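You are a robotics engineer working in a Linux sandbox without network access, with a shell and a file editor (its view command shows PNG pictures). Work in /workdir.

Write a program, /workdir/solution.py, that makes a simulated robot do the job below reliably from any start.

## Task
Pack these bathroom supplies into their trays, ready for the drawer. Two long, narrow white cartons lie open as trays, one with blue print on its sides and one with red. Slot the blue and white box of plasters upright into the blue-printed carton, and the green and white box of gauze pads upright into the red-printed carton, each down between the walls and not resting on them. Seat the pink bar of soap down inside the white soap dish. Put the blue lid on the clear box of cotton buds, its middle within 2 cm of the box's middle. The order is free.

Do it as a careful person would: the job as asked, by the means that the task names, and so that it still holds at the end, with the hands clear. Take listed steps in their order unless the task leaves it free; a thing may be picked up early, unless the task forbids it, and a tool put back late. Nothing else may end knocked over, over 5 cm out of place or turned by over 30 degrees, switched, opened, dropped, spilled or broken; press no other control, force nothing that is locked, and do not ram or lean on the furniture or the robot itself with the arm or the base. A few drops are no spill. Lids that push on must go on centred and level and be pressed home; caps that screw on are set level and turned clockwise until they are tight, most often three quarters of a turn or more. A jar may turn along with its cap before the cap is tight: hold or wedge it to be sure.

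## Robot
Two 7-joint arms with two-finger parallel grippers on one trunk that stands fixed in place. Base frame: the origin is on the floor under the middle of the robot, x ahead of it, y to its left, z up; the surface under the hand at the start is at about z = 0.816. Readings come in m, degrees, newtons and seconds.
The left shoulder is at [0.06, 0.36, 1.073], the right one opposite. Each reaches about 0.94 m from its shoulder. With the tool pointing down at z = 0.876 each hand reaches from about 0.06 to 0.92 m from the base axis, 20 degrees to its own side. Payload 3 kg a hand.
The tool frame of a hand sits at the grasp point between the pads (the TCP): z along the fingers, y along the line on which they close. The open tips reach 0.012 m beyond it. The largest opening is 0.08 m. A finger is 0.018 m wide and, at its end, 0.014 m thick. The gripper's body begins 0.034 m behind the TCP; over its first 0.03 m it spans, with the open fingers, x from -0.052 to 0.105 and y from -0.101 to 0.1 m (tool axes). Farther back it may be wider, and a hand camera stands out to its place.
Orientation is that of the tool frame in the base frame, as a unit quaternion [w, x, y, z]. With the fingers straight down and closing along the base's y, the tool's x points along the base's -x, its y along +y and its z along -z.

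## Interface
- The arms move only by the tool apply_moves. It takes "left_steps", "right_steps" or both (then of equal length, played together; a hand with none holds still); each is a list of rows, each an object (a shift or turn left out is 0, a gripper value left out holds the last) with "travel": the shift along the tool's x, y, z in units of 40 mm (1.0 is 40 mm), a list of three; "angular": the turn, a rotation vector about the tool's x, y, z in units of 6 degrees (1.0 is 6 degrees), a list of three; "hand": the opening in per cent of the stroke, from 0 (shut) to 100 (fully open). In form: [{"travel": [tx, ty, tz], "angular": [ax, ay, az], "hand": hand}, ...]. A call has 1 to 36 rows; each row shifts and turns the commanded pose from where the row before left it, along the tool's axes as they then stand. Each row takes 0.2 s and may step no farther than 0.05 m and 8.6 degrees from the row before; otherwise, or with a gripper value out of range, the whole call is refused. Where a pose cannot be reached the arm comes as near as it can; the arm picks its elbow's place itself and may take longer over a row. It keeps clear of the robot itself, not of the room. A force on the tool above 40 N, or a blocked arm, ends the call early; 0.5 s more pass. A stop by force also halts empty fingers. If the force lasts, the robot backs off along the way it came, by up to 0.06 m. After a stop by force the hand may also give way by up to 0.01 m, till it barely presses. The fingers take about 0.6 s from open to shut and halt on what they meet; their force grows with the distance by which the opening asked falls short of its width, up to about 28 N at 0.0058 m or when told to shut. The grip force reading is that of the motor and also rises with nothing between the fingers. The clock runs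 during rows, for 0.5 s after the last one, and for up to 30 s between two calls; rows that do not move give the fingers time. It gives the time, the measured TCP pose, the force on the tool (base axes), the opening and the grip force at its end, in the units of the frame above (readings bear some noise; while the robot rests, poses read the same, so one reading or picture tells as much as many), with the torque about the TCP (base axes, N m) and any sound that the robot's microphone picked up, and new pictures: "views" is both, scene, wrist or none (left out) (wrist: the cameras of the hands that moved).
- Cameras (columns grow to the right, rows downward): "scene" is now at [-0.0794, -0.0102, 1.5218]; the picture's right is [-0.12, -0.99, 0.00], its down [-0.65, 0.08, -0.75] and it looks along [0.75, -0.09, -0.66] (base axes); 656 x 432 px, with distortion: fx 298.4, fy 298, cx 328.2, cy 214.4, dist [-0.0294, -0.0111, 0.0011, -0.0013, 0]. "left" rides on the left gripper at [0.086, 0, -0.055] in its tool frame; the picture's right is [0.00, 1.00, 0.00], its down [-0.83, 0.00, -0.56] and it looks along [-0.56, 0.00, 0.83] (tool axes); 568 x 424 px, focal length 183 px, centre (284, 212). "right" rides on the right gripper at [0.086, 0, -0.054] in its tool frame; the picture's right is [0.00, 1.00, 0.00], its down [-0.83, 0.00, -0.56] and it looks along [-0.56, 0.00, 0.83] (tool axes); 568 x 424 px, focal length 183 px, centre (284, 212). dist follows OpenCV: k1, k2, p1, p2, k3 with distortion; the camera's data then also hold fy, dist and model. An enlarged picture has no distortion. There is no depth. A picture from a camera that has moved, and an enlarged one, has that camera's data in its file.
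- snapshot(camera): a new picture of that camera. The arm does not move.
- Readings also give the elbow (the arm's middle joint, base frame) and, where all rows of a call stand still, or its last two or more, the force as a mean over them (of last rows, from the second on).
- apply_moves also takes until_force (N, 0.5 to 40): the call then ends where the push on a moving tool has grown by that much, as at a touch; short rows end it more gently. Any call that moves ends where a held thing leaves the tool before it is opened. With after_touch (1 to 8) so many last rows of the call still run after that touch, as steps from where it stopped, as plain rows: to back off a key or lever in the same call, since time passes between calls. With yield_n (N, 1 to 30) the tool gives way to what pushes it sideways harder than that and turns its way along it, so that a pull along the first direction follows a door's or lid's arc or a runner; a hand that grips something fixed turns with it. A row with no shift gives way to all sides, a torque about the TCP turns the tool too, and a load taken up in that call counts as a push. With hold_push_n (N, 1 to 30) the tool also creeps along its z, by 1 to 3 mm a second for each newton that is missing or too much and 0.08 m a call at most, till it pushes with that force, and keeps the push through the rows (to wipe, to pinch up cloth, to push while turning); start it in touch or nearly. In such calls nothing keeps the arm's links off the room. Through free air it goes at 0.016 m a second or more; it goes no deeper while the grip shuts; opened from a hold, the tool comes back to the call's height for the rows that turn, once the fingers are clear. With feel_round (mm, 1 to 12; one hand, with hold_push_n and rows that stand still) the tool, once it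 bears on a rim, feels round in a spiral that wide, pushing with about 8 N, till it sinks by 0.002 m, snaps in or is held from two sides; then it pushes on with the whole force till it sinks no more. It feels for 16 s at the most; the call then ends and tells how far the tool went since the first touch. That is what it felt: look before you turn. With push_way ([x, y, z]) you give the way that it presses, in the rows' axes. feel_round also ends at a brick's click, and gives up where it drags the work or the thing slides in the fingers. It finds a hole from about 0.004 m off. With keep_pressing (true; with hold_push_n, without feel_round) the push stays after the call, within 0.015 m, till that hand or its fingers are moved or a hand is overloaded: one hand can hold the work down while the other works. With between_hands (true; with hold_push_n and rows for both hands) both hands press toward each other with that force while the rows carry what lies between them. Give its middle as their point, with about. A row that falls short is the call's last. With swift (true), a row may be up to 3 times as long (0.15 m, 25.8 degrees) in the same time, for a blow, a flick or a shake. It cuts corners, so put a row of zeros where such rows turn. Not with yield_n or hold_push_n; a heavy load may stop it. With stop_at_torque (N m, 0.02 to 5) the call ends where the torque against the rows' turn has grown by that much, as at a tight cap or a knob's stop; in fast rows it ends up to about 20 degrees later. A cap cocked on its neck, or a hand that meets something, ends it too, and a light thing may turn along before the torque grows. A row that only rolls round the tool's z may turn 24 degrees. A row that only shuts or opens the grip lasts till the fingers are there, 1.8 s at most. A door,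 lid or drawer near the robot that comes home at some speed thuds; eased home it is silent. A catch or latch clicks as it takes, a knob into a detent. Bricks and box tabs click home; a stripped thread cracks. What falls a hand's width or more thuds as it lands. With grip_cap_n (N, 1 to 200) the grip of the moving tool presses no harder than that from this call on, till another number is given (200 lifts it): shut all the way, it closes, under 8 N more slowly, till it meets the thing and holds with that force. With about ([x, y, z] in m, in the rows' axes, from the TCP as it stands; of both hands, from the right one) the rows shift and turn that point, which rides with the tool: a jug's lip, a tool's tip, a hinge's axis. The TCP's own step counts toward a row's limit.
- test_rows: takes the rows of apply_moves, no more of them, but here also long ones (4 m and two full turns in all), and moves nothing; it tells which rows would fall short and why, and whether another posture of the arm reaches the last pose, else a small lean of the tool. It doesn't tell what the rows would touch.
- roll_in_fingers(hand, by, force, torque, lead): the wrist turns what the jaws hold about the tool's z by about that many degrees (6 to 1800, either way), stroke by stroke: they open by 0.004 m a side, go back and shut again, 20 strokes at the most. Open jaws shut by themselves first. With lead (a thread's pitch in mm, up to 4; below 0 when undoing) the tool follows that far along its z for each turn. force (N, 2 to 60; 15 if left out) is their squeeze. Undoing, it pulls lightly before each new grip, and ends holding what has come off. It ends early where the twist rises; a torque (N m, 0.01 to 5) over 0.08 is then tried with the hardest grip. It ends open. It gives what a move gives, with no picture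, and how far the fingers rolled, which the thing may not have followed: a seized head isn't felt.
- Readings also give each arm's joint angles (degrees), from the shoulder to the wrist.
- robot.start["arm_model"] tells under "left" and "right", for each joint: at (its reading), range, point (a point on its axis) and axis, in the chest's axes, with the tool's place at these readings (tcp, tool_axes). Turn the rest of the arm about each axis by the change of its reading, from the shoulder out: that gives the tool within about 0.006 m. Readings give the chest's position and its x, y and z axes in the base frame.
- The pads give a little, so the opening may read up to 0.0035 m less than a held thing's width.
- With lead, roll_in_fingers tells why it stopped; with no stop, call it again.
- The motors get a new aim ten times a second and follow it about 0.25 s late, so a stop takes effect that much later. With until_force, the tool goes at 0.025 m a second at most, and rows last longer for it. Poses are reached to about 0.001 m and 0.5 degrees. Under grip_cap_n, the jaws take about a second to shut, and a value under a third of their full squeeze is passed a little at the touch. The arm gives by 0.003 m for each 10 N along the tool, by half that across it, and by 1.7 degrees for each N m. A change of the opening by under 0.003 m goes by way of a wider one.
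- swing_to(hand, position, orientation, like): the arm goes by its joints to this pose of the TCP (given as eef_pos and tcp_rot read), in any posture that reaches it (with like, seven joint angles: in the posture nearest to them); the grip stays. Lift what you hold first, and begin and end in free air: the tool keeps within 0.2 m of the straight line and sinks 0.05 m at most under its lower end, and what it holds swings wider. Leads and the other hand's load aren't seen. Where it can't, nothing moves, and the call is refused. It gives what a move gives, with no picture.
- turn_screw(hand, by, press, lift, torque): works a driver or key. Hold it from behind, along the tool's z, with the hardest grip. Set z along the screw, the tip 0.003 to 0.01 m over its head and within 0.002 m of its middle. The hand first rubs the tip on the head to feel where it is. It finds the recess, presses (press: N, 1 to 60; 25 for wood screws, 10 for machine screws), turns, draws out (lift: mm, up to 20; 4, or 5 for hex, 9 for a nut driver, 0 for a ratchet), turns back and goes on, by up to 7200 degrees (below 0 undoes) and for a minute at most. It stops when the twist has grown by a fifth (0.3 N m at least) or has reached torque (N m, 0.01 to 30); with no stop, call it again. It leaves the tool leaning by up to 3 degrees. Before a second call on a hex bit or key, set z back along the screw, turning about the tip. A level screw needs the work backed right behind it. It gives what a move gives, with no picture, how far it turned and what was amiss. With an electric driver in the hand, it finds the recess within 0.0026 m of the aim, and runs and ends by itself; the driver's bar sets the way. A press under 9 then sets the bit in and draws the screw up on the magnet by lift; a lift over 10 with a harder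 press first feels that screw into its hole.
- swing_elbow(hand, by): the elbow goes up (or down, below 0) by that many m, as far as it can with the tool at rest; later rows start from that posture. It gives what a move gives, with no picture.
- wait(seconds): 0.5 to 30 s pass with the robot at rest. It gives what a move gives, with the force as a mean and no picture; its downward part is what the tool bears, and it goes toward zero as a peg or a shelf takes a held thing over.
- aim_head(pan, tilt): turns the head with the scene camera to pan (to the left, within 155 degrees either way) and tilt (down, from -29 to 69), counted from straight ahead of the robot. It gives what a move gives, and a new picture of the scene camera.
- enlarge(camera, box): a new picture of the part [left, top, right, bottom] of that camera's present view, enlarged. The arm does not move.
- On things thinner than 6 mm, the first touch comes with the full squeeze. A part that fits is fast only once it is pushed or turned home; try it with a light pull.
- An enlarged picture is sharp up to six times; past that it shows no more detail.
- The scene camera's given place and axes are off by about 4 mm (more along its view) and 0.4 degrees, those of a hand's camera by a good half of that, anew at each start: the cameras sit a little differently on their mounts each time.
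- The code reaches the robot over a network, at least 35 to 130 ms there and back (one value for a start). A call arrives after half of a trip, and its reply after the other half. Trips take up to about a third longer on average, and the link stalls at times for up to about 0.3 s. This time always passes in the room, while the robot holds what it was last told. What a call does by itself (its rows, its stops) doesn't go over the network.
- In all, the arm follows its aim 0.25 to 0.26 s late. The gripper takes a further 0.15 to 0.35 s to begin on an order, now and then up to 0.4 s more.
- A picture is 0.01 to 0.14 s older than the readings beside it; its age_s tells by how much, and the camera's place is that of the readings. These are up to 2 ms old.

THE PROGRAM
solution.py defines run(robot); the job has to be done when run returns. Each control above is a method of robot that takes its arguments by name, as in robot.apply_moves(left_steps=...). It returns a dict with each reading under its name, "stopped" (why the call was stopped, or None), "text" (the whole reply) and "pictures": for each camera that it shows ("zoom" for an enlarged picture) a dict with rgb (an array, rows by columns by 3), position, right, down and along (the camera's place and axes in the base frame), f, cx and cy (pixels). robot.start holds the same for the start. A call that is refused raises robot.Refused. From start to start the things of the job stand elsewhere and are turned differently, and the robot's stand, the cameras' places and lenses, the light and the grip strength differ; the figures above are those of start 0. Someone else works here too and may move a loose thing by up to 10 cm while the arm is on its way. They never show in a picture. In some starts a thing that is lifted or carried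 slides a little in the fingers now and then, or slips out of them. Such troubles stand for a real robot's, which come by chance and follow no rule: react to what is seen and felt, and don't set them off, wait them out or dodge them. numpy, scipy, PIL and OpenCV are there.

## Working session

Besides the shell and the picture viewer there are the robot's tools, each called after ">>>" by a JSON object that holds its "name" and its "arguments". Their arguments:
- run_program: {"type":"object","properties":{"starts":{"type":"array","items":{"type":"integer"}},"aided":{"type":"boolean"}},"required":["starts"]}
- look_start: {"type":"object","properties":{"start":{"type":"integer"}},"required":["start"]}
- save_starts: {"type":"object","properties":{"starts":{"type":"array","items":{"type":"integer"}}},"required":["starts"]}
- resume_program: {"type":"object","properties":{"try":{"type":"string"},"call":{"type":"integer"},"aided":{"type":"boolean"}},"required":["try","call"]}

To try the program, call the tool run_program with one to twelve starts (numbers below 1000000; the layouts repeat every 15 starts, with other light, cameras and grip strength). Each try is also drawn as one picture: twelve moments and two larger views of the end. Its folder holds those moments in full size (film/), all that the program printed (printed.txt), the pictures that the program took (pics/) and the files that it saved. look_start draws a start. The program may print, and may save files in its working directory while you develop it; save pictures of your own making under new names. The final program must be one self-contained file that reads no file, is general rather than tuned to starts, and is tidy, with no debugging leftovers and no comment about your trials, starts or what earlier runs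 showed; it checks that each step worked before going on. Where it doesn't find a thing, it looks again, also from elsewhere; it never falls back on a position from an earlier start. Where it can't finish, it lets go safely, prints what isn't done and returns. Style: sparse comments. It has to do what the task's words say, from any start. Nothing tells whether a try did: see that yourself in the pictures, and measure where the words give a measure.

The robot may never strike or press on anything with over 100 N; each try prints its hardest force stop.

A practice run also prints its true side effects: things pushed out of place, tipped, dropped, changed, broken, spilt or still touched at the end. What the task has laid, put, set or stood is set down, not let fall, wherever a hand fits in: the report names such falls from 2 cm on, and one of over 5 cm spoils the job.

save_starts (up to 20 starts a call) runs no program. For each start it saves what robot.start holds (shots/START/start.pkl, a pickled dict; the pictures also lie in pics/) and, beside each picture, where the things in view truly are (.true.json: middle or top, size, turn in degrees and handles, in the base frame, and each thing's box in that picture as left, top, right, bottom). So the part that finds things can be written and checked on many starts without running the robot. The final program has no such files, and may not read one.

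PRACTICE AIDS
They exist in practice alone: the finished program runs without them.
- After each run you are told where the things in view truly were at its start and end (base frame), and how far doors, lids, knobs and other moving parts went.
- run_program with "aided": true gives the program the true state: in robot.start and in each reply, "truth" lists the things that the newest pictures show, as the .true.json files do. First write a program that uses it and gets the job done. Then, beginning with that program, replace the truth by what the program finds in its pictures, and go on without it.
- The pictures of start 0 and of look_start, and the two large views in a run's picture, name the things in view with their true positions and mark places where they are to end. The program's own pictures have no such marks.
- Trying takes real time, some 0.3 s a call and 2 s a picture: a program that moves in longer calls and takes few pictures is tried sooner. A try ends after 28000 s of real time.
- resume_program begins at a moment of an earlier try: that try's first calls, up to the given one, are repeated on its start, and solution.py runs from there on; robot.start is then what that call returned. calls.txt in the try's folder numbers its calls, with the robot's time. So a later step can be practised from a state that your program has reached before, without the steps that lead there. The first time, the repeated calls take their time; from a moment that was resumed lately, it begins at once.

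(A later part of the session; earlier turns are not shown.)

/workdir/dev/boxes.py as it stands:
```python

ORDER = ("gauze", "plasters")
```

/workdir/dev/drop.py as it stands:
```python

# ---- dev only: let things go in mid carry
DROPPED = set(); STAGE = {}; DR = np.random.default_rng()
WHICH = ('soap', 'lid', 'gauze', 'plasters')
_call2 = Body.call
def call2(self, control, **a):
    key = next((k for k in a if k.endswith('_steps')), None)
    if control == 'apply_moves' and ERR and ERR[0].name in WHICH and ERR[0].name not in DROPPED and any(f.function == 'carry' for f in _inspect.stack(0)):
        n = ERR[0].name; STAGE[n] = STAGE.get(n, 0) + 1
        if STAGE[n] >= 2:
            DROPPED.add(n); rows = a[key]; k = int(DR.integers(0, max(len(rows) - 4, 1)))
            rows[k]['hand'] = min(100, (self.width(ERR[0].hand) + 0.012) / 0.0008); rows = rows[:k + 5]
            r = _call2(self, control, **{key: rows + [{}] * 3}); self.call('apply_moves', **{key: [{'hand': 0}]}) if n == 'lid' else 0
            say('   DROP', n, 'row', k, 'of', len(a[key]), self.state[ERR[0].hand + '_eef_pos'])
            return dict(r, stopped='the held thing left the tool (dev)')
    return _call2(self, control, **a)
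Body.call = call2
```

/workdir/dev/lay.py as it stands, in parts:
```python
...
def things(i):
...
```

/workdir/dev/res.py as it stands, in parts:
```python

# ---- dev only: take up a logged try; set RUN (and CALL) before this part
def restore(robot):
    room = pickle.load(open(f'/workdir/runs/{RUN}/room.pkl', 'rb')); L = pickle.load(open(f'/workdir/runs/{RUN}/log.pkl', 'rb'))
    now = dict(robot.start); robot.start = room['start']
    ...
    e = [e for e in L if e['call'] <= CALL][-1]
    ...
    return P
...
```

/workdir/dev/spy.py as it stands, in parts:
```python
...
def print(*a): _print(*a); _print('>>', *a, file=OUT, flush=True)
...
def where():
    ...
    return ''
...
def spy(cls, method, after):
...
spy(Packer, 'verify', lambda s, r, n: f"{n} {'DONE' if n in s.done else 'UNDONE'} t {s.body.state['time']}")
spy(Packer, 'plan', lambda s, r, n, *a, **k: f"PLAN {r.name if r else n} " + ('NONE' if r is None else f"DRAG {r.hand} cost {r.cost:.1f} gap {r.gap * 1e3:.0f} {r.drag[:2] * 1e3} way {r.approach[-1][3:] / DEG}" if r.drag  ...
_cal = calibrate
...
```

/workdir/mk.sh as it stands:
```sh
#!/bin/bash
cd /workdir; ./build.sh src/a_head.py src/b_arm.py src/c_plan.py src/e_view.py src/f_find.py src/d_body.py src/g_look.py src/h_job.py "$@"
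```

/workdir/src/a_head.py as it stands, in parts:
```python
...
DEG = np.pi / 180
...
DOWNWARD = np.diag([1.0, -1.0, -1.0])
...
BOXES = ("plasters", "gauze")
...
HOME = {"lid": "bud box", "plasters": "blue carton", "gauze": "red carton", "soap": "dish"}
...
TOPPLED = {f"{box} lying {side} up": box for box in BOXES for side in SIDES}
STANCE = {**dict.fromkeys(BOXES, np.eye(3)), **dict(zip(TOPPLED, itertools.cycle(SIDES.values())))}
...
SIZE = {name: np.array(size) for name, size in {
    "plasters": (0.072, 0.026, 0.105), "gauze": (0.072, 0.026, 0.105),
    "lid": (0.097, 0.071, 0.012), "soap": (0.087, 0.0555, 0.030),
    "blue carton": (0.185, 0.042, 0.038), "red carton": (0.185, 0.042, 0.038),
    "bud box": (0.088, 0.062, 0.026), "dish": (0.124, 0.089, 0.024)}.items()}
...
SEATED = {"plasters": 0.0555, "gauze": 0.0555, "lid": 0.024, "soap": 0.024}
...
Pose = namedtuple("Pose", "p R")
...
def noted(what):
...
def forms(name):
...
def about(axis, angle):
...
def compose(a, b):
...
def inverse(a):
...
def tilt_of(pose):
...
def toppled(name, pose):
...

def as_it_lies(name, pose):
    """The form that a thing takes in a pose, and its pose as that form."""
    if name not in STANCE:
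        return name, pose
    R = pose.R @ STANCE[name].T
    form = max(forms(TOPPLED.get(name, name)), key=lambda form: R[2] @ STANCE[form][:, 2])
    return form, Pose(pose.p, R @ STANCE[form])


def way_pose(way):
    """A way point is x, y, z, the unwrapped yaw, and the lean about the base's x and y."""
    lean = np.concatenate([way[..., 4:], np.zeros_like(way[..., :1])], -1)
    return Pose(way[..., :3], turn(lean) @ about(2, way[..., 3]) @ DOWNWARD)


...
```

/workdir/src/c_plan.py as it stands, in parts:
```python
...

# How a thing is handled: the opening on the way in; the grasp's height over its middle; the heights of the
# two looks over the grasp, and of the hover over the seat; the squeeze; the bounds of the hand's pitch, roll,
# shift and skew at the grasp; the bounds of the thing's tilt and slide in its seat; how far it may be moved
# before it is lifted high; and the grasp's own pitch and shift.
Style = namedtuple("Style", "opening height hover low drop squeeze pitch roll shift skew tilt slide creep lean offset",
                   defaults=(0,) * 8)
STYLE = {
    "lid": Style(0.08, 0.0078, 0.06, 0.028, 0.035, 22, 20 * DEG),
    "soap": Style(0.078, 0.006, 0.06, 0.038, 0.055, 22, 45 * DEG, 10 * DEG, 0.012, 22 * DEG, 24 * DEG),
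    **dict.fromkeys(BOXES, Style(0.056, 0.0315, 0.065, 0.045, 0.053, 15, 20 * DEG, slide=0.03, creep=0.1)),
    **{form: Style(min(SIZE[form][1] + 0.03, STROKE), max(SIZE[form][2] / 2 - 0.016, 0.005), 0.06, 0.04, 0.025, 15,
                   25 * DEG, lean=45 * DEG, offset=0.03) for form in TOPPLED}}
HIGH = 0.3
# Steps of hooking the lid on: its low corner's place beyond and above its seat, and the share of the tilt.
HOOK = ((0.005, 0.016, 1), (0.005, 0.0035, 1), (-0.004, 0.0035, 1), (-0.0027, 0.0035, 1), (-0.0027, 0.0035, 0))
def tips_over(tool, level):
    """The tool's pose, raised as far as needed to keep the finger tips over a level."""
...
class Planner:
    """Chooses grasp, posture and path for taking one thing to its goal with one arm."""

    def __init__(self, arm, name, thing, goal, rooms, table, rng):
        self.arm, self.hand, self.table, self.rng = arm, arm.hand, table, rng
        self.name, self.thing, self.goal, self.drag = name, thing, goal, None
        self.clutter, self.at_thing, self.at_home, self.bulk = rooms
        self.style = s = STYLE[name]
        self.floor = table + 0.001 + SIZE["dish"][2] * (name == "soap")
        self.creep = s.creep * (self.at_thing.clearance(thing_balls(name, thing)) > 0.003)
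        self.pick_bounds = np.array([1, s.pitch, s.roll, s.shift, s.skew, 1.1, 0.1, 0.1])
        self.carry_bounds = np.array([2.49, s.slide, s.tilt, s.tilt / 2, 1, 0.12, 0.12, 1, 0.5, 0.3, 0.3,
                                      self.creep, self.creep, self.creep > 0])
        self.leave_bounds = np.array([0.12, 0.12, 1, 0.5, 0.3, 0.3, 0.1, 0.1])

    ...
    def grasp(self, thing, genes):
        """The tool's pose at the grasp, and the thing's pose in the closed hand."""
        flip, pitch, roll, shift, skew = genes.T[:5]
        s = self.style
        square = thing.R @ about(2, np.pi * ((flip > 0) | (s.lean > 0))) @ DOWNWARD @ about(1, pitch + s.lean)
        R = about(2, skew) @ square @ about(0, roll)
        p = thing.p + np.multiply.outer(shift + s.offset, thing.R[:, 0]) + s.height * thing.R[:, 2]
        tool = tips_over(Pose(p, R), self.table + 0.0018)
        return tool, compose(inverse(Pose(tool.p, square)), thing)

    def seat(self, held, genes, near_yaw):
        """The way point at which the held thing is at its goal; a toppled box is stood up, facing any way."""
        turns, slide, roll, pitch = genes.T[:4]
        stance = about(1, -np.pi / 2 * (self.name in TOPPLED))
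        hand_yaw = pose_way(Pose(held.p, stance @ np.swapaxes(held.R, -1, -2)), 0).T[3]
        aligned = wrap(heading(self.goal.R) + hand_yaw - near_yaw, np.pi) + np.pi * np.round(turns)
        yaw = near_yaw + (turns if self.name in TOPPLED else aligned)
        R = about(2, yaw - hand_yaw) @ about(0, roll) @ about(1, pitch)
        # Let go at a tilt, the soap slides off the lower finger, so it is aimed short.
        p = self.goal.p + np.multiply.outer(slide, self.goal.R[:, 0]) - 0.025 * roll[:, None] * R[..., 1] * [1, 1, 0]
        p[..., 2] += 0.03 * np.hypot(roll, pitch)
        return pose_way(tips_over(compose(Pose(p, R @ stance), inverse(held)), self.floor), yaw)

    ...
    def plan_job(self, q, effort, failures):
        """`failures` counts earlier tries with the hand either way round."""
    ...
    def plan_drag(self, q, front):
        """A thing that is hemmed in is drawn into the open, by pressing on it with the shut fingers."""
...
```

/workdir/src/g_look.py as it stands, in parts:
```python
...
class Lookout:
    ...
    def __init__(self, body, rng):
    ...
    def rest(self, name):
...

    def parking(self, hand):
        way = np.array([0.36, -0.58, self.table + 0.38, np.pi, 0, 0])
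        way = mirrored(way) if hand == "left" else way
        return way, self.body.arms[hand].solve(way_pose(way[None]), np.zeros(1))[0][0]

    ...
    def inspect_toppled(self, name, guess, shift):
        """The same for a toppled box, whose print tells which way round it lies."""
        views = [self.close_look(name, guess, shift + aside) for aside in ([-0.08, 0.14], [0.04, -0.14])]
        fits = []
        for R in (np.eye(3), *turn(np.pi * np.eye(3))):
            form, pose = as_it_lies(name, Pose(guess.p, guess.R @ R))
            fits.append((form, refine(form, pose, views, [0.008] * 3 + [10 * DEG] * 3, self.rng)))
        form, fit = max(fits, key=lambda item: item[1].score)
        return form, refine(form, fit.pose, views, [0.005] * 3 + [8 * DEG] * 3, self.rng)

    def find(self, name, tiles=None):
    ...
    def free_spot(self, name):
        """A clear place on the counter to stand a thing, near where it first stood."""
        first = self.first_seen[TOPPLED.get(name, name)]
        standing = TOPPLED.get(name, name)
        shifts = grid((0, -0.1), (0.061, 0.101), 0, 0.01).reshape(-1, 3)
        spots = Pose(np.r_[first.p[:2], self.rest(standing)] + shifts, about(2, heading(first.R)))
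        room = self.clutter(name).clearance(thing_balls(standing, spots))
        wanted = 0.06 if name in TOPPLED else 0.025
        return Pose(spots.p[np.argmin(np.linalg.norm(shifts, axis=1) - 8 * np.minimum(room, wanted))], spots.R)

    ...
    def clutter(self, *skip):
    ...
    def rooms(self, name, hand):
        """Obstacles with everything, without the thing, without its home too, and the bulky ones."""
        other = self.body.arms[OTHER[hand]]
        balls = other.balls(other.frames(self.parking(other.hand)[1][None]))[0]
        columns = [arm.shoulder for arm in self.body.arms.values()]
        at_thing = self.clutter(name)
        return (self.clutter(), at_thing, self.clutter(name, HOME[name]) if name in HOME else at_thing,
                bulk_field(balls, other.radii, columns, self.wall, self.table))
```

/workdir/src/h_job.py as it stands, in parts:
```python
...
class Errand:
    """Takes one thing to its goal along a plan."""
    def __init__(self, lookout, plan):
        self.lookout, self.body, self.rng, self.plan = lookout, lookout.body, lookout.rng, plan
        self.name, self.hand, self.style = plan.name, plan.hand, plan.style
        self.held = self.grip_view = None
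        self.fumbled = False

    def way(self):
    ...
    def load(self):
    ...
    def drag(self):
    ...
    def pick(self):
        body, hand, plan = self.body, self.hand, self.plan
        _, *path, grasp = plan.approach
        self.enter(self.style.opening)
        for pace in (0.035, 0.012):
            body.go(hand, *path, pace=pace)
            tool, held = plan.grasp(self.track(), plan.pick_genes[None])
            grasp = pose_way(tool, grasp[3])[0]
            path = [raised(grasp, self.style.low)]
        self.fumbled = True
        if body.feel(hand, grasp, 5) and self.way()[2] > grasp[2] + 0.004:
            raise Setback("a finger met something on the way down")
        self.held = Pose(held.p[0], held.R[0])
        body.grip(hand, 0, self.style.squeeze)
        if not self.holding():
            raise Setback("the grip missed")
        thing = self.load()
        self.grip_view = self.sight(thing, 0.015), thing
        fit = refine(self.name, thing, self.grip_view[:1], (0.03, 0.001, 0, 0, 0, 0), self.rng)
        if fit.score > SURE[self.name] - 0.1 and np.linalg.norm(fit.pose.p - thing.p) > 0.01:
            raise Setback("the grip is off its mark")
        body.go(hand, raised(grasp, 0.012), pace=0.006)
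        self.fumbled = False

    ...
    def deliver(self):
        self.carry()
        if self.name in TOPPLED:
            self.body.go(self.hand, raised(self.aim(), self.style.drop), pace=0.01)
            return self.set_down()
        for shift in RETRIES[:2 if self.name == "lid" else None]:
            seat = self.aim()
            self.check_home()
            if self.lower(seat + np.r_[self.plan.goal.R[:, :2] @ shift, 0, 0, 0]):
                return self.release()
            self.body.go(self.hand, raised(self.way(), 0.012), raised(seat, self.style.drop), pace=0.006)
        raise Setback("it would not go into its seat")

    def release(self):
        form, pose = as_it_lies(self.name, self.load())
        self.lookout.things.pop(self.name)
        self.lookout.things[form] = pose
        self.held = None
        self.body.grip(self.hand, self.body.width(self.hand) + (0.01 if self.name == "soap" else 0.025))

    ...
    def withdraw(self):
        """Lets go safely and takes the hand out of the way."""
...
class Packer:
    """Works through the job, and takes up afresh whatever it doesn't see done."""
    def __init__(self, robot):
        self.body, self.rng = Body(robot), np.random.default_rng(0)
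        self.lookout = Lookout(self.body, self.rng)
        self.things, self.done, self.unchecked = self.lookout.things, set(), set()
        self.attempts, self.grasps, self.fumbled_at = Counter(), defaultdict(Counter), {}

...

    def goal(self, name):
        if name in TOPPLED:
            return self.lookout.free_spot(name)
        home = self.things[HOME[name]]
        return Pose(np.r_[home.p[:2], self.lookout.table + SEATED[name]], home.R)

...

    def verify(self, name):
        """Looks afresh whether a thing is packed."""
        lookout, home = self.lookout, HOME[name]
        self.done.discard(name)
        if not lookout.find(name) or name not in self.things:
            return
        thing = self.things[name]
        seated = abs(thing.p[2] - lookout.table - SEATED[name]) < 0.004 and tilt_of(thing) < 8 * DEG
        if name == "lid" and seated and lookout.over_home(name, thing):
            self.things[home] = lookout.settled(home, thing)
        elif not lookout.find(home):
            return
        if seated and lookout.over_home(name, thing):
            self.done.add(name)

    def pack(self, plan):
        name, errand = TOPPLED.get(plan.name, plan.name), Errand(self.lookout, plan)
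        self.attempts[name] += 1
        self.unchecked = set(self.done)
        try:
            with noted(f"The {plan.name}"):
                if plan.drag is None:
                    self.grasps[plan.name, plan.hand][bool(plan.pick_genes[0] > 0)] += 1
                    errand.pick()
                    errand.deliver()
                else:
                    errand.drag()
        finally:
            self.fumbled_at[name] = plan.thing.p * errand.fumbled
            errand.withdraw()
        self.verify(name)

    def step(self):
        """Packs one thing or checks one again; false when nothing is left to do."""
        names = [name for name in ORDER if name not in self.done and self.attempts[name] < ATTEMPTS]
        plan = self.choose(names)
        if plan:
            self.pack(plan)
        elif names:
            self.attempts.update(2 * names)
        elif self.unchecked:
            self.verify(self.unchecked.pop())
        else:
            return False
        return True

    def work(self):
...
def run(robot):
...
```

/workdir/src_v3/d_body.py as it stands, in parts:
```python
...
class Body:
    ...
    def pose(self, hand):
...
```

View /workdir/view/b.png

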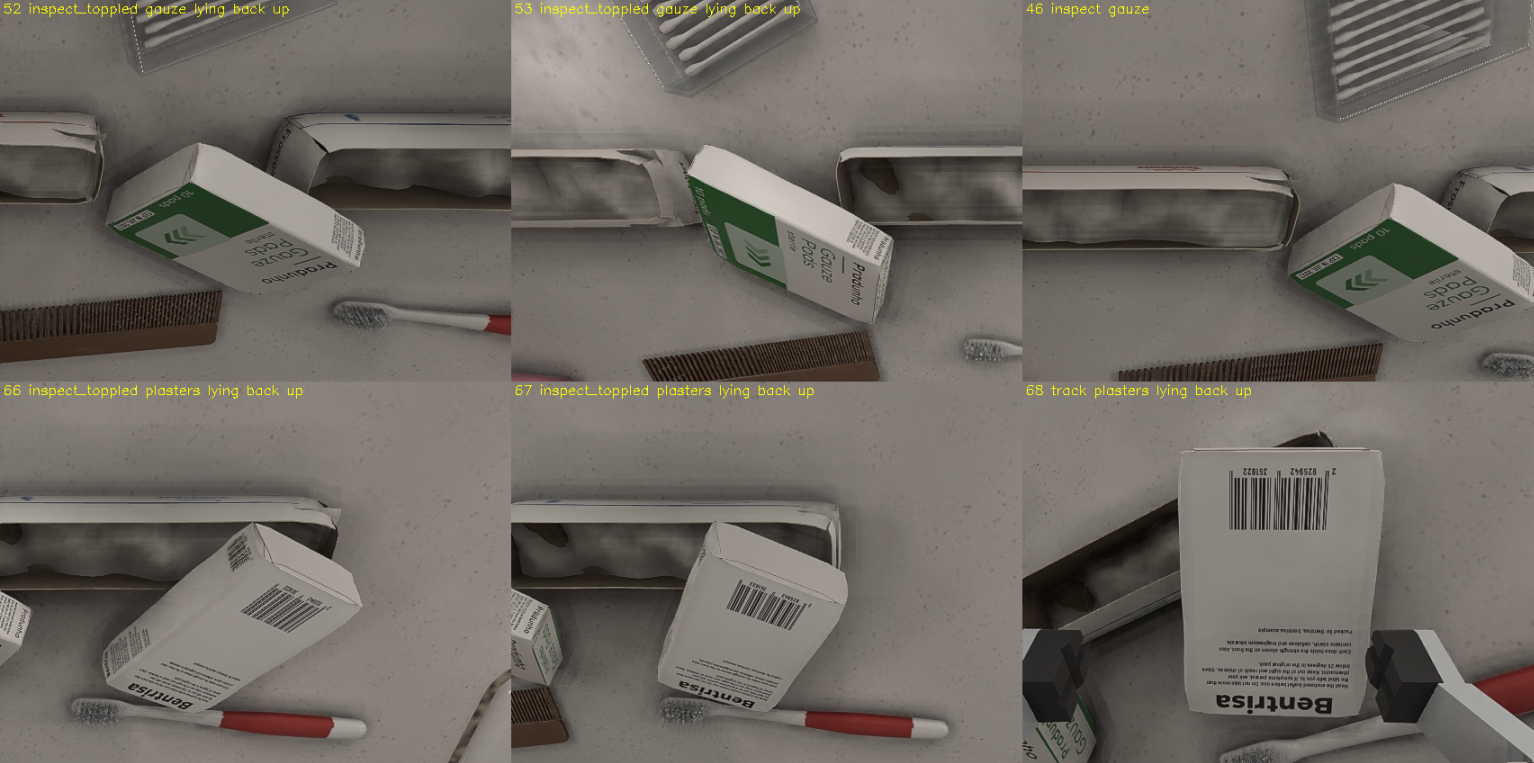

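View /workdir/view/a.png

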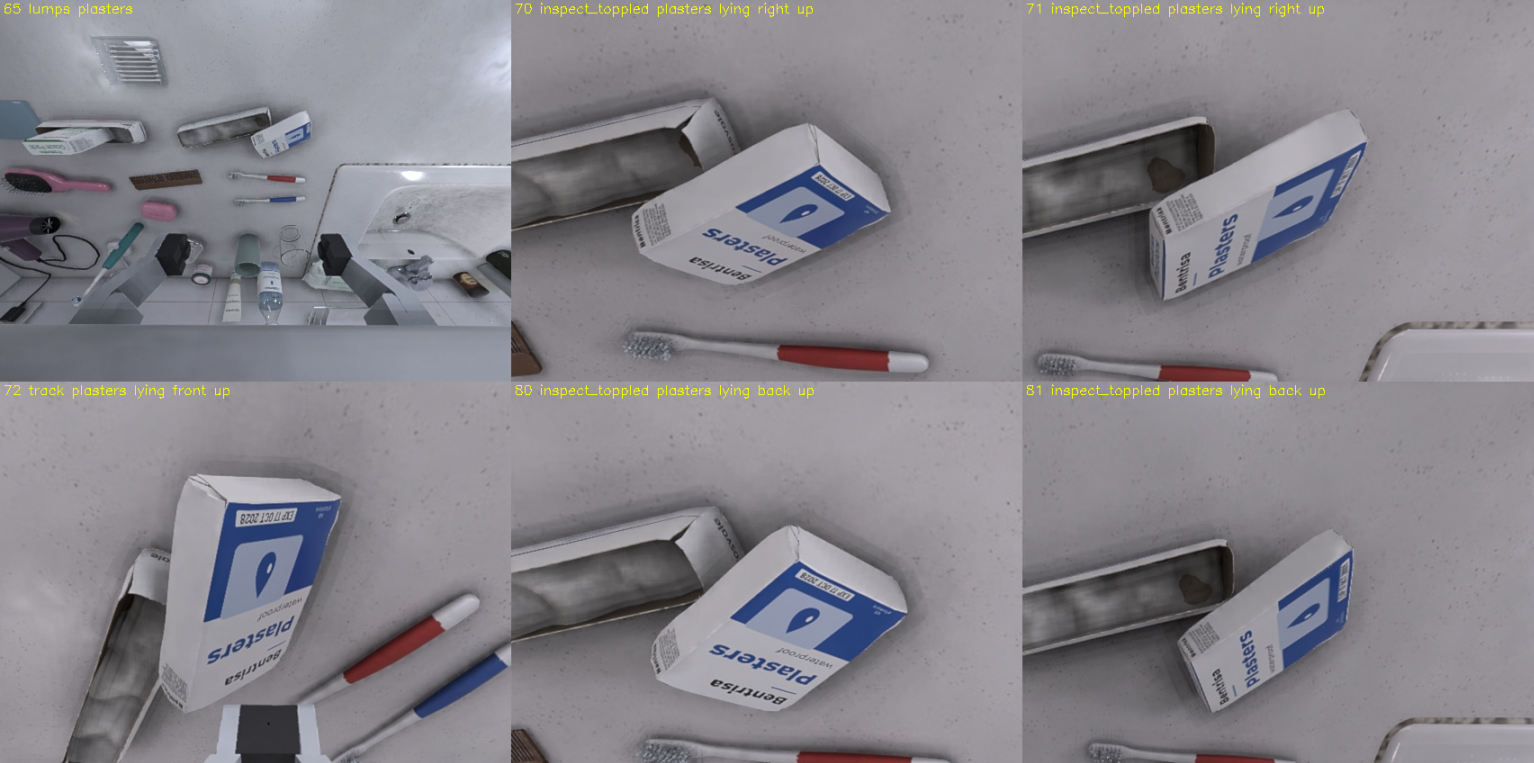

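```bash
cd /workdir && python3 - <<'EOF'
def sub(path, old, new, count=1):
    s = open(path).read(); assert s.count(old) >= 1, (path, old); open(path, 'w').write(s.replace(old, new, count))
G='src/g_look.py'; H='src/h_job.py'; A='src/a_head.py'; C='src/c_plan.py'
s=open(A).read(); i=s.index("def as_it_lies"); j=s.index("def way_pose")
s=s[:i]+'''def stances(name, pose):
    """The forms that a thing in this pose may count as, each with its pose; the most level comes first."""
    if name not in STANCE:
        return [(name, pose)]
    poses = {form: Pose(pose.p, pose.R @ STANCE[name].T @ STANCE[form]) for form in forms(TOPPLED.get(name, name))}
    best, second = sorted(poses.items(), key=lambda item: tilt_of(item[1]))[:2]
    return [best, second] if tilt_of(second[1]) < 62 * DEG else [best]


'''+s[j:]
open(A,'w').write(s)
sub(G, "as_it_lies(name, Pose(guess.p, guess.R @ R))", "stances(name, Pose(guess.p, guess.R @ R))[0]")
sub(G, '''    def parking(self, hand):''', '''    def record(self, name, pose):
        self.things.pop(self.form(TOPPLED.get(name, name)), None)
        self.things[name] = pose

    def parking(self, hand):''')
sub(G, '''        at_thing = self.clutter(name)
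''', '''        at_thing = self.clutter(*forms(name))
''')
sub(G, '''        first = self.first_seen[TOPPLED.get(name, name)]
        standing = TOPPLED.get(name, name)
''', '''        standing = TOPPLED.get(name, name)
        first = self.first_seen[standing]
''')
sub(G, "room = self.clutter(name).clearance", "room = self.clutter(*forms(standing)).clearance")

s=open(C).read(); i=s.index("# How a thing is handled"); j=s.index("HIGH = 0.3")
s=s[:i]+'''# How a thing is handled: the opening on the way in; the grasp's height over its middle; the heights of the
# two looks over the grasp, and of the hover over the seat; the squeeze; the bounds of the hand's pitch, roll,
# shift and skew at the grasp; the bounds of the thing's tilt and slide in its seat; how far it may be moved
# before it is lifted high; the bound of the grasp's rise; and the grasp's own pitch and shift.
Style = namedtuple("Style", "opening height hover low drop squeeze pitch roll shift skew tilt slide creep rise lean offset",
                   defaults=(0,) * 9)
STYLE = {
    "lid": Style(0.08, 0.0078, 0.06, 0.028, 0.035, 22, 20 * DEG),
    "soap": Style(0.078, 0.006, 0.06, 0.038, 0.055, 22, 45 * DEG, 10 * DEG, 0.012, 22 * DEG, 24 * DEG),
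    **dict.fromkeys(BOXES, Style(0.056, 0.0315, 0.065, 0.045, 0.053, 15, 20 * DEG, slide=0.03, creep=0.1)),
    **{form: Style(0.08, max(SIZE[form][2] / 2 - 0.014, 0.005), 0.06, 0.04, 0.025, 15, 25 * DEG, 35 * DEG, 0.008,
                   rise=0.005, lean=45 * DEG, offset=0.031) for form in TOPPLED}}
'''+s[j:]
open(C,'w').write(s)
sub(C, '''    def __init__(self, arm, name, thing, goal, rooms, table, rng):
        self.arm, self.hand, self.table, self.rng = arm, arm.hand, table, rng
        self.name, self.thing, self.goal, self.drag = name, thing, goal, None
        self.clutter, self.at_thing, self.at_home, self.bulk = rooms
        self.style = s = STYLE[name]
''', '''    def __init__(self, arm, name, thing, goal, means, rooms, table, rng):
        self.arm, self.hand, self.table, self.rng = arm, arm.hand, table, rng
        self.name, self.thing, self.goal, self.means = name, thing, goal, means
        self.clutter, self.at_thing, self.at_home, self.bulk = rooms
        self.style = s = STYLE[name]._replace(**SHIFTING if means == "shift" else {})
        if name in TOPPLED or means == "shift":
            self.at_home = self.at_thing
''')
sub(C, "HIGH = 0.3\n", '''# A box that can't be stood up where it lies is first shifted into the open as it is, by any hold.
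SHIFTING = dict(pitch=50 * DEG, roll=35 * DEG, shift=0.035, slide=0, creep=0, lean=0, offset=0)
HIGH = 0.3
''')
sub(C, "1.1, 0.1, 0.1])\n        self.carry_bounds", "1.1, 0.1, 0.1, s.rise])\n        self.carry_bounds")
sub(C, '''        square = thing.R @ about(2, np.pi * ((flip > 0) | (s.lean > 0))) @ DOWNWARD @ about(1, pitch + s.lean)
        R = about(2, skew) @ square @ about(0, roll)
        p = thing.p + np.multiply.outer(shift + s.offset, thing.R[:, 0]) + s.height * thing.R[:, 2]
        tool = tips_over(Pose(p, R), self.table + 0.0018)
        return tool, compose(inverse(Pose(tool.p, square)), thing)
''', '''        down, lean = thing.R @ about(2, np.pi * ((flip > 0) | (s.lean > 0))) @ DOWNWARD, about(1, pitch + s.lean)
        p = thing.p + np.c_[shift + s.offset, s.height + genes[:, 8]] @ thing.R.T[::2]
        tool = tips_over(Pose(p, about(2, skew) @ down @ about(0, roll) @ lean), self.table + 0.0018)
        return tool, compose(inverse(Pose(tool.p, down @ lean)), thing)
''')
sub(C, "about(1, -np.pi / 2 * (self.name in TOPPLED))", "about(1, -2 * self.style.lean)")
sub(C, "(turns if self.name in TOPPLED else aligned)", "(turns if self.style.lean else aligned)")
sub(C, '''            flip, pitch, roll, shift, skew = genes.T[:5]
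            run.toll += ((pitch / self.style.pitch) ** 2 * (1 if self.name == "soap" else 4) + (roll / (6 * DEG)) ** 2
                         + (shift / 0.015) ** 2 + (skew / (12 * DEG)) ** 2
                         + np.where(flip > 0, failures[True], failures[False]) ** 2)
''', '''            shares = genes[:, :split] / (self.pick_bounds + 1e-9)
            run.toll += (shares ** 2 @ [0, 1 if self.name == "soap" else 4, 3, 0.7, 3, 0, 0, 0, 0.7]
                         + np.where(genes[:, 0] > 0, failures[True], failures[False]) ** 2)
''')

sub(H, '''        form, pose = as_it_lies(self.name, self.load())
        self.lookout.things.pop(self.name)
        self.lookout.things[form] = pose
''', '''        self.lookout.record(*stances(self.name, self.load())[0])
''')
sub(H, '''        self.held = self.grip_view = None
        self.fumbled = False
''', '''        self.held, self.grip_view, self.lifted = None, None, False
''')
sub(H, "        self.fumbled = True\n", "")
sub(H, "        self.fumbled = False\n", "        self.lifted = True\n")
sub(H, '''        if self.name in TOPPLED:
            self.body.go''', '''        if self.name in TOPPLED or self.plan.means == "shift":
            self.body.go''')
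sub(H, "self.attempts, self.grasps, self.fumbled_at = Counter(), defaultdict(Counter), {}", "self.attempts, self.grasps, self.in_vain = Counter(), defaultdict(Counter), defaultdict(set)")
s=open(H).read(); i=s.index("    def goal(self, name)"); j=s.index("    def verify(")
s=s[:i]+'''    def goal(self, name, means):
        if means == "shift":
            spot = self.lookout.free_spot(name).p
            return Pose(np.r_[spot[:2], self.lookout.rest(name)], about(2, self.rng.uniform(60, 120) * DEG))
        if name in TOPPLED:
            return self.lookout.free_spot(name)
        home = self.things[HOME[name]]
        return Pose(np.r_[home.p[:2], self.lookout.table + SEATED[name]], home.R)

    def plan(self, name, means):
        """The best plan to pack a thing or stand it up, to shift it, or to drag it, if there is one."""
        lookout, plans = self.lookout, []
        lying = lookout.form(name), self.things[lookout.form(name)]
        if means != "pack" and not toppled(*lying) and (name in BOXES or means == "shift"):
            return None
        for (form, thing), (hand, arm) in itertools.product(stances(*lying), self.body.arms.items()):
            goal = thing if means == "drag" else self.goal(form, means)
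            if all(np.linalg.norm((pose.p - arm.shoulder)[:2]) < 0.9 for pose in (thing, goal)):
                planner = Planner(arm, form, thing, goal, means, lookout.rooms(name, hand), lookout.table, self.rng)
                q, effort = lookout.parking(hand)[1], min((4 if name == "soap" else 3) + self.attempts[name], 6)
                plans.append(planner.plan_drag(q, lookout.first_seen[name].p[0]) if means == "drag" else
                             planner.plan_job(q, effort, self.grasps[form, hand]))
        return min((plan for plan in plans if np.isfinite(plan.cost)), key=lambda plan: plan.cost, default=None)

    def located(self, name):
        found = all(self.lookout.form(n) or self.lookout.find(n) for n in (name, HOME[name]))
        self.attempts[name] += 0 if found else 4
        return found

    def choose(self, names):
        """The first plan with room to spare, or else the roomiest, by the most direct means not yet tried in vain."""
        names = list(filter(self.located, names))
        for means in ("pack", "shift", "drag"):
            plans = []
            for plan in filter(None, (self.plan(name, means) for name in names if means not in self.in_vain[name])):
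                if plan.gap > 0.006:
                    return plan
                plans.append(plan)
            if plans:
                return max(plans, key=lambda plan: plan.gap)
        self.in_vain.clear()
        return None

'''+s[j:]
i=s.index("    def pack(self"); j=s.index("    def step(")
s=s[:i]+'''    def attempt(self, plan):
        name, errand = TOPPLED.get(plan.name, plan.name), Errand(self.lookout, plan)
        self.lookout.record(plan.name, plan.thing)
        self.attempts[name] += 1
        self.unchecked = set(self.done)
        try:
            with noted(f"The {plan.name}"):
                if plan.means == "drag":
                    errand.drag()
                else:
                    self.grasps[plan.name, plan.hand][bool(plan.pick_genes[0] > 0)] += 1
                    errand.pick()
                    errand.deliver()
        finally:
            errand.withdraw()
        self.verify(name)
        form = self.lookout.form(name)
        stayed = form and not errand.lifted and np.linalg.norm(self.things[form].p - plan.thing.p) < 0.012
        self.in_vain[name] = self.in_vain[name] | {plan.means} if stayed else set()

'''+s[j:]
s=s.replace("self.pack(plan)", "self.attempt(plan)").replace("self.attempts.update(2 * names)", "self.attempts.update(names)")
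open(H,'w').write(s)
S='dev/spy.py'
sub(S, '''f"PLAN {r.name if r else n} "''', '''f"PLAN {a[0]} {r.name if r else n} "''')
sub(S, "if r.drag is not None else", "if r.means == 'drag' else")
sub(S, "grasp {r.pick_genes[[1, 2, 4]] / DEG}", "grasp {r.pick_genes[[1, 2, 4]] / DEG} {r.pick_genes[[3, 8]] * 1e3} askew {tilt_of(r.thing) / DEG:.0f} lean {r.approach[-1][4:] / DEG}")
EOF
cat > dev/t30.py <<'EOF'
import sys,pickle,time
sys.path.insert(0,'/workdir')
exec(''.join(open(f'/workdir/src/{n}.py').read() for n in ('a_head','b_arm','c_plan','e_view','f_find','d_body','g_look','h_job')))
np.set_printoptions(precision=1,suppress=True,linewidth=200)
class R: pass
def packer(run,i):
    room=pickle.load(open(f'/workdir/runs/{run}/room.pkl','rb')); L=pickle.load(open(f'/workdir/runs/{run}/log.pkl','rb'))
    r=R(); r.start=room['start']; P=Packer(r); P.body.fixes.update(room['fixes'])
    P.lookout.table,P.lookout.wall,P.lookout.cloud=room['table'],room['wall'],room['cloud']
    P.things.update({n:Pose(*p) for n,p in L[i]['things'].items()}); P.lookout.first_seen.update({n:Pose(*p) for n,p in room['first'].items()})
    return P,L
def show(r):
    return 'NONE' if r is None else f"{r.name} {r.hand} cost {r.cost:.1f} gap {r.gap*1e3:.0f} askew {tilt_of(r.thing)/DEG:.0f} lean {r.approach[-1][4:]/DEG}" + (f" grasp {r.pick_genes[[1,2,4]]/DEG} {r.pick_genes[[3,8]]*1e3}" if r.means!='drag' else f' {r.drag[:2]*1e3}')
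if __name__=='__main__':
    for spec in sys.argv[1:]:
        run,i,name,*modes=spec.split(',')
        P,L=packer(run,int(i)); P.attempts[name]=1
        for m in modes or ('pack','shift'):
            t=time.time(); print(spec,m,show(P.plan(name,m)),'%.0fs'%(time.time()-t),flush=True)
EOF
./mk.sh dev/spy.py dev/drop.py dev/boxes.py
(python3 dev/t30.py 034_start16,54,gauze 034_start16,68,plasters 034_start16,96,plasters > /tmp/o1 2>&1 &  python3 dev/t30.py 034_start17,72,plasters 034_start17,82,plasters 034_start15,55,gauze > /tmp/o2 2>&1; wait); cat /tmp/o1 /tmp/o2
```

```text
1781 solution.py
034_start16,54,gauze pack gauze lying back up right cost 6.2 gap 22 askew 43 lean [-32.3  29.5] grasp [-3.9 27.6  0. ] [7.2 3.2] 20s
034_start16,54,gauze shift gauze lying right up right cost 2.9 gap 29 askew 47 lean [-11.4 -16.1] grasp [  2.6 -27.9   0. ] [-17.8   1.3] 21s
034_start16,68,plasters pack plasters lying back up right cost 10.3 gap 10 askew 30 lean [11.8 50.6] grasp [-20.1  -1.8   0. ] [0.1 4.4] 9s
034_start16,68,plasters shift plasters lying back up left cost 0.9 gap 42 askew 30 lean [-5.4 32.1] grasp [1.  3.6 0. ] [-7.   1.4] 10s
034_start16,96,plasters pack plasters lying left up right cost 0.6 gap 31 askew 2 lean [27.4 36.3] grasp [-0.7  0.8  0. ] [-0.8  0.2] 9s
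034_start16,96,plasters shift plasters lying left up left cost 0.6 gap 46 askew 2 lean [ 3.4 -0.1] grasp [ 0.7 -1.4  0. ] [11.7 -0. ] 9s
034_start17,72,plasters pack plasters lying front up left cost 6.1 gap 24 askew 47 lean [30.1 27.2] grasp [ -6.1 -33.    0. ] [0.3 2.8] 19s
034_start17,72,plasters shift plasters lying right up right cost 1.2 gap 30 askew 43 lean [ 10.6 -37. ] grasp [ 5.9 -5.3  0. ] [-29.    0.5] 20s
034_start17,82,plasters pack plasters lying front up left cost 5.9 gap 21 askew 38 lean [22.6 31.5] grasp [ -7.9 -24.1   0. ] [-2.3  3.9] 17s
034_start17,82,plasters shift plasters lying front up right cost 1.0 gap 29 askew 38 lean [-23.5  21.6] grasp [5.4 6.8 0. ] [-17.9  -0.2] 19s
034_start15,55,gauze pack gauze lying back up right cost 0.9 gap 31 askew 2 lean [ -6.7 -50.2] grasp [ 3.7 -8.2  0. ] [0.7 0.5] 8s
034_start15,55,gauze shift gauze lying back up right cost 4.2 gap 16 askew 2 lean [-5.2  0.3] grasp [1.8 4.7 0. ] [10.8  3.6] 8s
```

```bash
cd /workdir && python3 - <<'EOF'
def sub(path, old, new, count=1):
    s = open(path).read(); assert s.count(old) >= 1, (path, old); open(path, 'w').write(s.replace(old, new, count))
C='src/c_plan.py'
sub(C, '''    **{form: Style(0.08, max(SIZE[form][2] / 2 - 0.014, 0.005), 0.06, 0.04, 0.025, 15, 25 * DEG, 35 * DEG, 0.008,
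                   rise=0.005, lean=45 * DEG, offset=0.031) for form in TOPPLED}}
''', '''    **{form: FLAT if SIZE[form][1] > SIZE[form][2] else FLAT._replace(height=0.021, roll=38 * DEG) for form in TOPPLED}}
''')
sub(C, "STYLE = {\n", "FLAT = Style(0.08, 0.005, 0.06, 0.04, 0.025, 15, 25 * DEG, 20 * DEG, 0.008, rise=0.005, lean=45 * DEG, offset=0.031)\nSTYLE = {\n")
sub(C, "pitch=50 * DEG, roll=35 * DEG, shift", "pitch=50 * DEG, shift")
EOF
cat > dev/x9.py <<'EOF'
RUN, CALL = '034_start17', 149
ORDER = ("plasters",)
def main(P):
    P.lookout.find('plasters'); P.work(); print(P.done)
EOF
./mk.sh dev/spy.py dev/res.py dev/x9.py; sed -n 140,152p runs/034_start17/calls.txt
```

```text
1780 solution.py
140 271.2 s apply_moves
141 271.2 s enlarge
142 275.2 s apply_moves
143 276.9 s apply_moves
144 279.1 s apply_moves
145 281.2 s apply_moves
146 282.9 s apply_moves
147 285.9 s swing_to
148 291.2 s apply_moves
149 291.3 s enlarge
150 293.7 s apply_moves
151 293.7 s enlarge
152 299.4 s apply_moves
```

>>> {"name": "resume_program", "arguments": {"try": "034_start17", "call": 149, "aided": true}}

```text
start 17: the program ran to its end; ended at 369 s after 41 calls; force stops 0; side effects: none; picture: runs/035_start17/film.png
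truly, at the start (base frame, m): box of plasters middle [0.373, 0.126, 0.868], turned -129.0 degrees; toothpaste box top [0.462, -0.039, 0.819], turned 102.0 degrees; box of gauze pads middle [0.345, -0.013, 0.868], turned -160.0 degrees; toothpaste box top [0.47, -0.3, 0.819], turned -90.0 degrees; bar of soap middle [0.68, -0.24, 0.831], turned 78.0 degrees; soap dish top [0.848, -0.206, 0.826], turned 146.0 degrees; cotton bud box lid middle [0.451, -0.461, 0.822], turned -90.0 degrees; cotton bud box middle [0.36, -0.18, 0.829], turned -90.0 degrees; toothpaste box middle [0.462, -0.039, 0.835], turned 102.0 degrees; toothbrush middle [0.58, 0.05, 0.824], turned -95.0 degrees; toothpaste box middle [0.47, -0.3, 0.835], turned -90.0 degrees; cotton bud middle [0.377, -0.179, 0.822], turned -90.0 degrees; cotton bud middle [0.383, -0.18, 0.822], turned -90.0 degrees; cotton bud middle [0.358, -0.179, 0.822], turned -90.0 degrees; cotton bud middle [0.364, -0.18, 0.822], turned -90.0 degrees; cotton bud middle [0.371, -0.182, 0.822], turned -90.0 degrees
truly, at the end (base frame, m): box of plasters middle [0.461, -0.038, 0.871], turned -78.0 degrees; toothpaste box top [0.462, -0.039, 0.819], turned 102.0 degrees; box of gauze pads middle [0.469, -0.286, 0.871], turned -89.0 degrees; toothpaste box top [0.47, -0.3, 0.819], turned -90.0 degrees; bar of soap middle [0.68, -0.24, 0.831], turned 78.0 degrees; soap dish top [0.848, -0.206, 0.826], turned 146.0 degrees; cotton bud box lid middle [0.451, -0.461, 0.822], turned -90.0 degrees; cotton bud box middle [0.36, -0.18, 0.829], turned -90.0 degrees; toothpaste box middle [0.462, -0.039, 0.835], turned 102.0 degrees; toothbrush middle [0.58, 0.05, 0.824], turned -95.0 degrees; cotton bud middle [0.383, -0.18, 0.822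], turned -90.0 degrees; cotton bud middle [0.377, -0.179, 0.822], turned -90.0 degrees; cotton bud middle [0.371, -0.182, 0.822], turned -90.0 degrees; cotton bud middle [0.364, -0.18, 0.822], turned -90.0 degrees; cotton bud middle [0.358, -0.179, 0.822], turned -90.0 degrees; cotton bud middle [0.351, -0.182, 0.822], turned -90.0 degrees
truly, parts that move: hair dryer switch slides from 0 (shut) to 16 (open) mm: 0 at the start, 0 to 0 on the way, 0 at the end; top supply drawer slides from 0 (shut) to 400 (open) mm: 0 at the start, 0 to 0 on the way, 0 at the end
{'plasters'}
```

```bash
cd /workdir; for d in runs/034_* runs/031_* runs/035_*; do echo $d $(stat -c %y $d/calls.txt | cut -c12-19) $(stat -c %w $d | cut -c12-19); done; python3 - <<'EOF'
s=open('/workdir/dev/drop.py').read()
s=s.replace("DROPPED = set();", "DROPPED = Counter(); TIMES = 1;").replace("ERR[0].name not in DROPPED and", "DROPPED[ERR[0].name] < TIMES and ERR[0].plan.means == 'pack' and")
s=s.replace("DROPPED.add(n); rows", "DROPPED[n] += 1; STAGE[n] = 0; K[0].attempts[n] = 0; rows")
open('/workdir/dev/drop.py','w').write(s)
EOF
cat > dev/boxes.py <<'EOF'

ORDER = ("gauze", "plasters"); TIMES = 3
def work(self):
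    for _ in range(60):
        with noted("Looking or moving"):
            if not self.step(): return
Packer.work = work
EOF
./mk.sh dev/spy.py dev/drop.py dev/boxes.py
cat > dev/sum2.sh <<'EOF'
#!/bin/bash
for d in $(ls -dv /workdir/runs/$1_*); do echo "== $(basename $d)"; sed -n '/scan #/,$p' $d/out.txt | grep -E "DROP|PLAN.*(lying|NONE|shift|drag)|drag #|inspect_toppled|pick #.*w 0.0[3-9]|STOP|failed|NOT DONE|END|False|Trace|Error|>> [A-Z]|MOVED (blue|red|bud|dish)" | grep -vE "left the tool|pick failed" | sed -E 's/ \|.*//; s/ tilt \[.*//' | cut -c1-170; done
EOF
chmod +x dev/sum2.sh
```

```text
runs/034_start15 00:00:00 05:48:33
runs/034_start16 00:00:00 05:48:32
runs/034_start17 00:00:00 05:48:31
runs/031_start15 00:00:00 04:57:08
runs/031_start16 00:00:00 04:57:11
runs/031_start17 00:00:00 04:57:10
runs/031_start27 00:00:00 04:57:11
runs/035_start17 00:00:00 06:26:20
1786 solution.py
```

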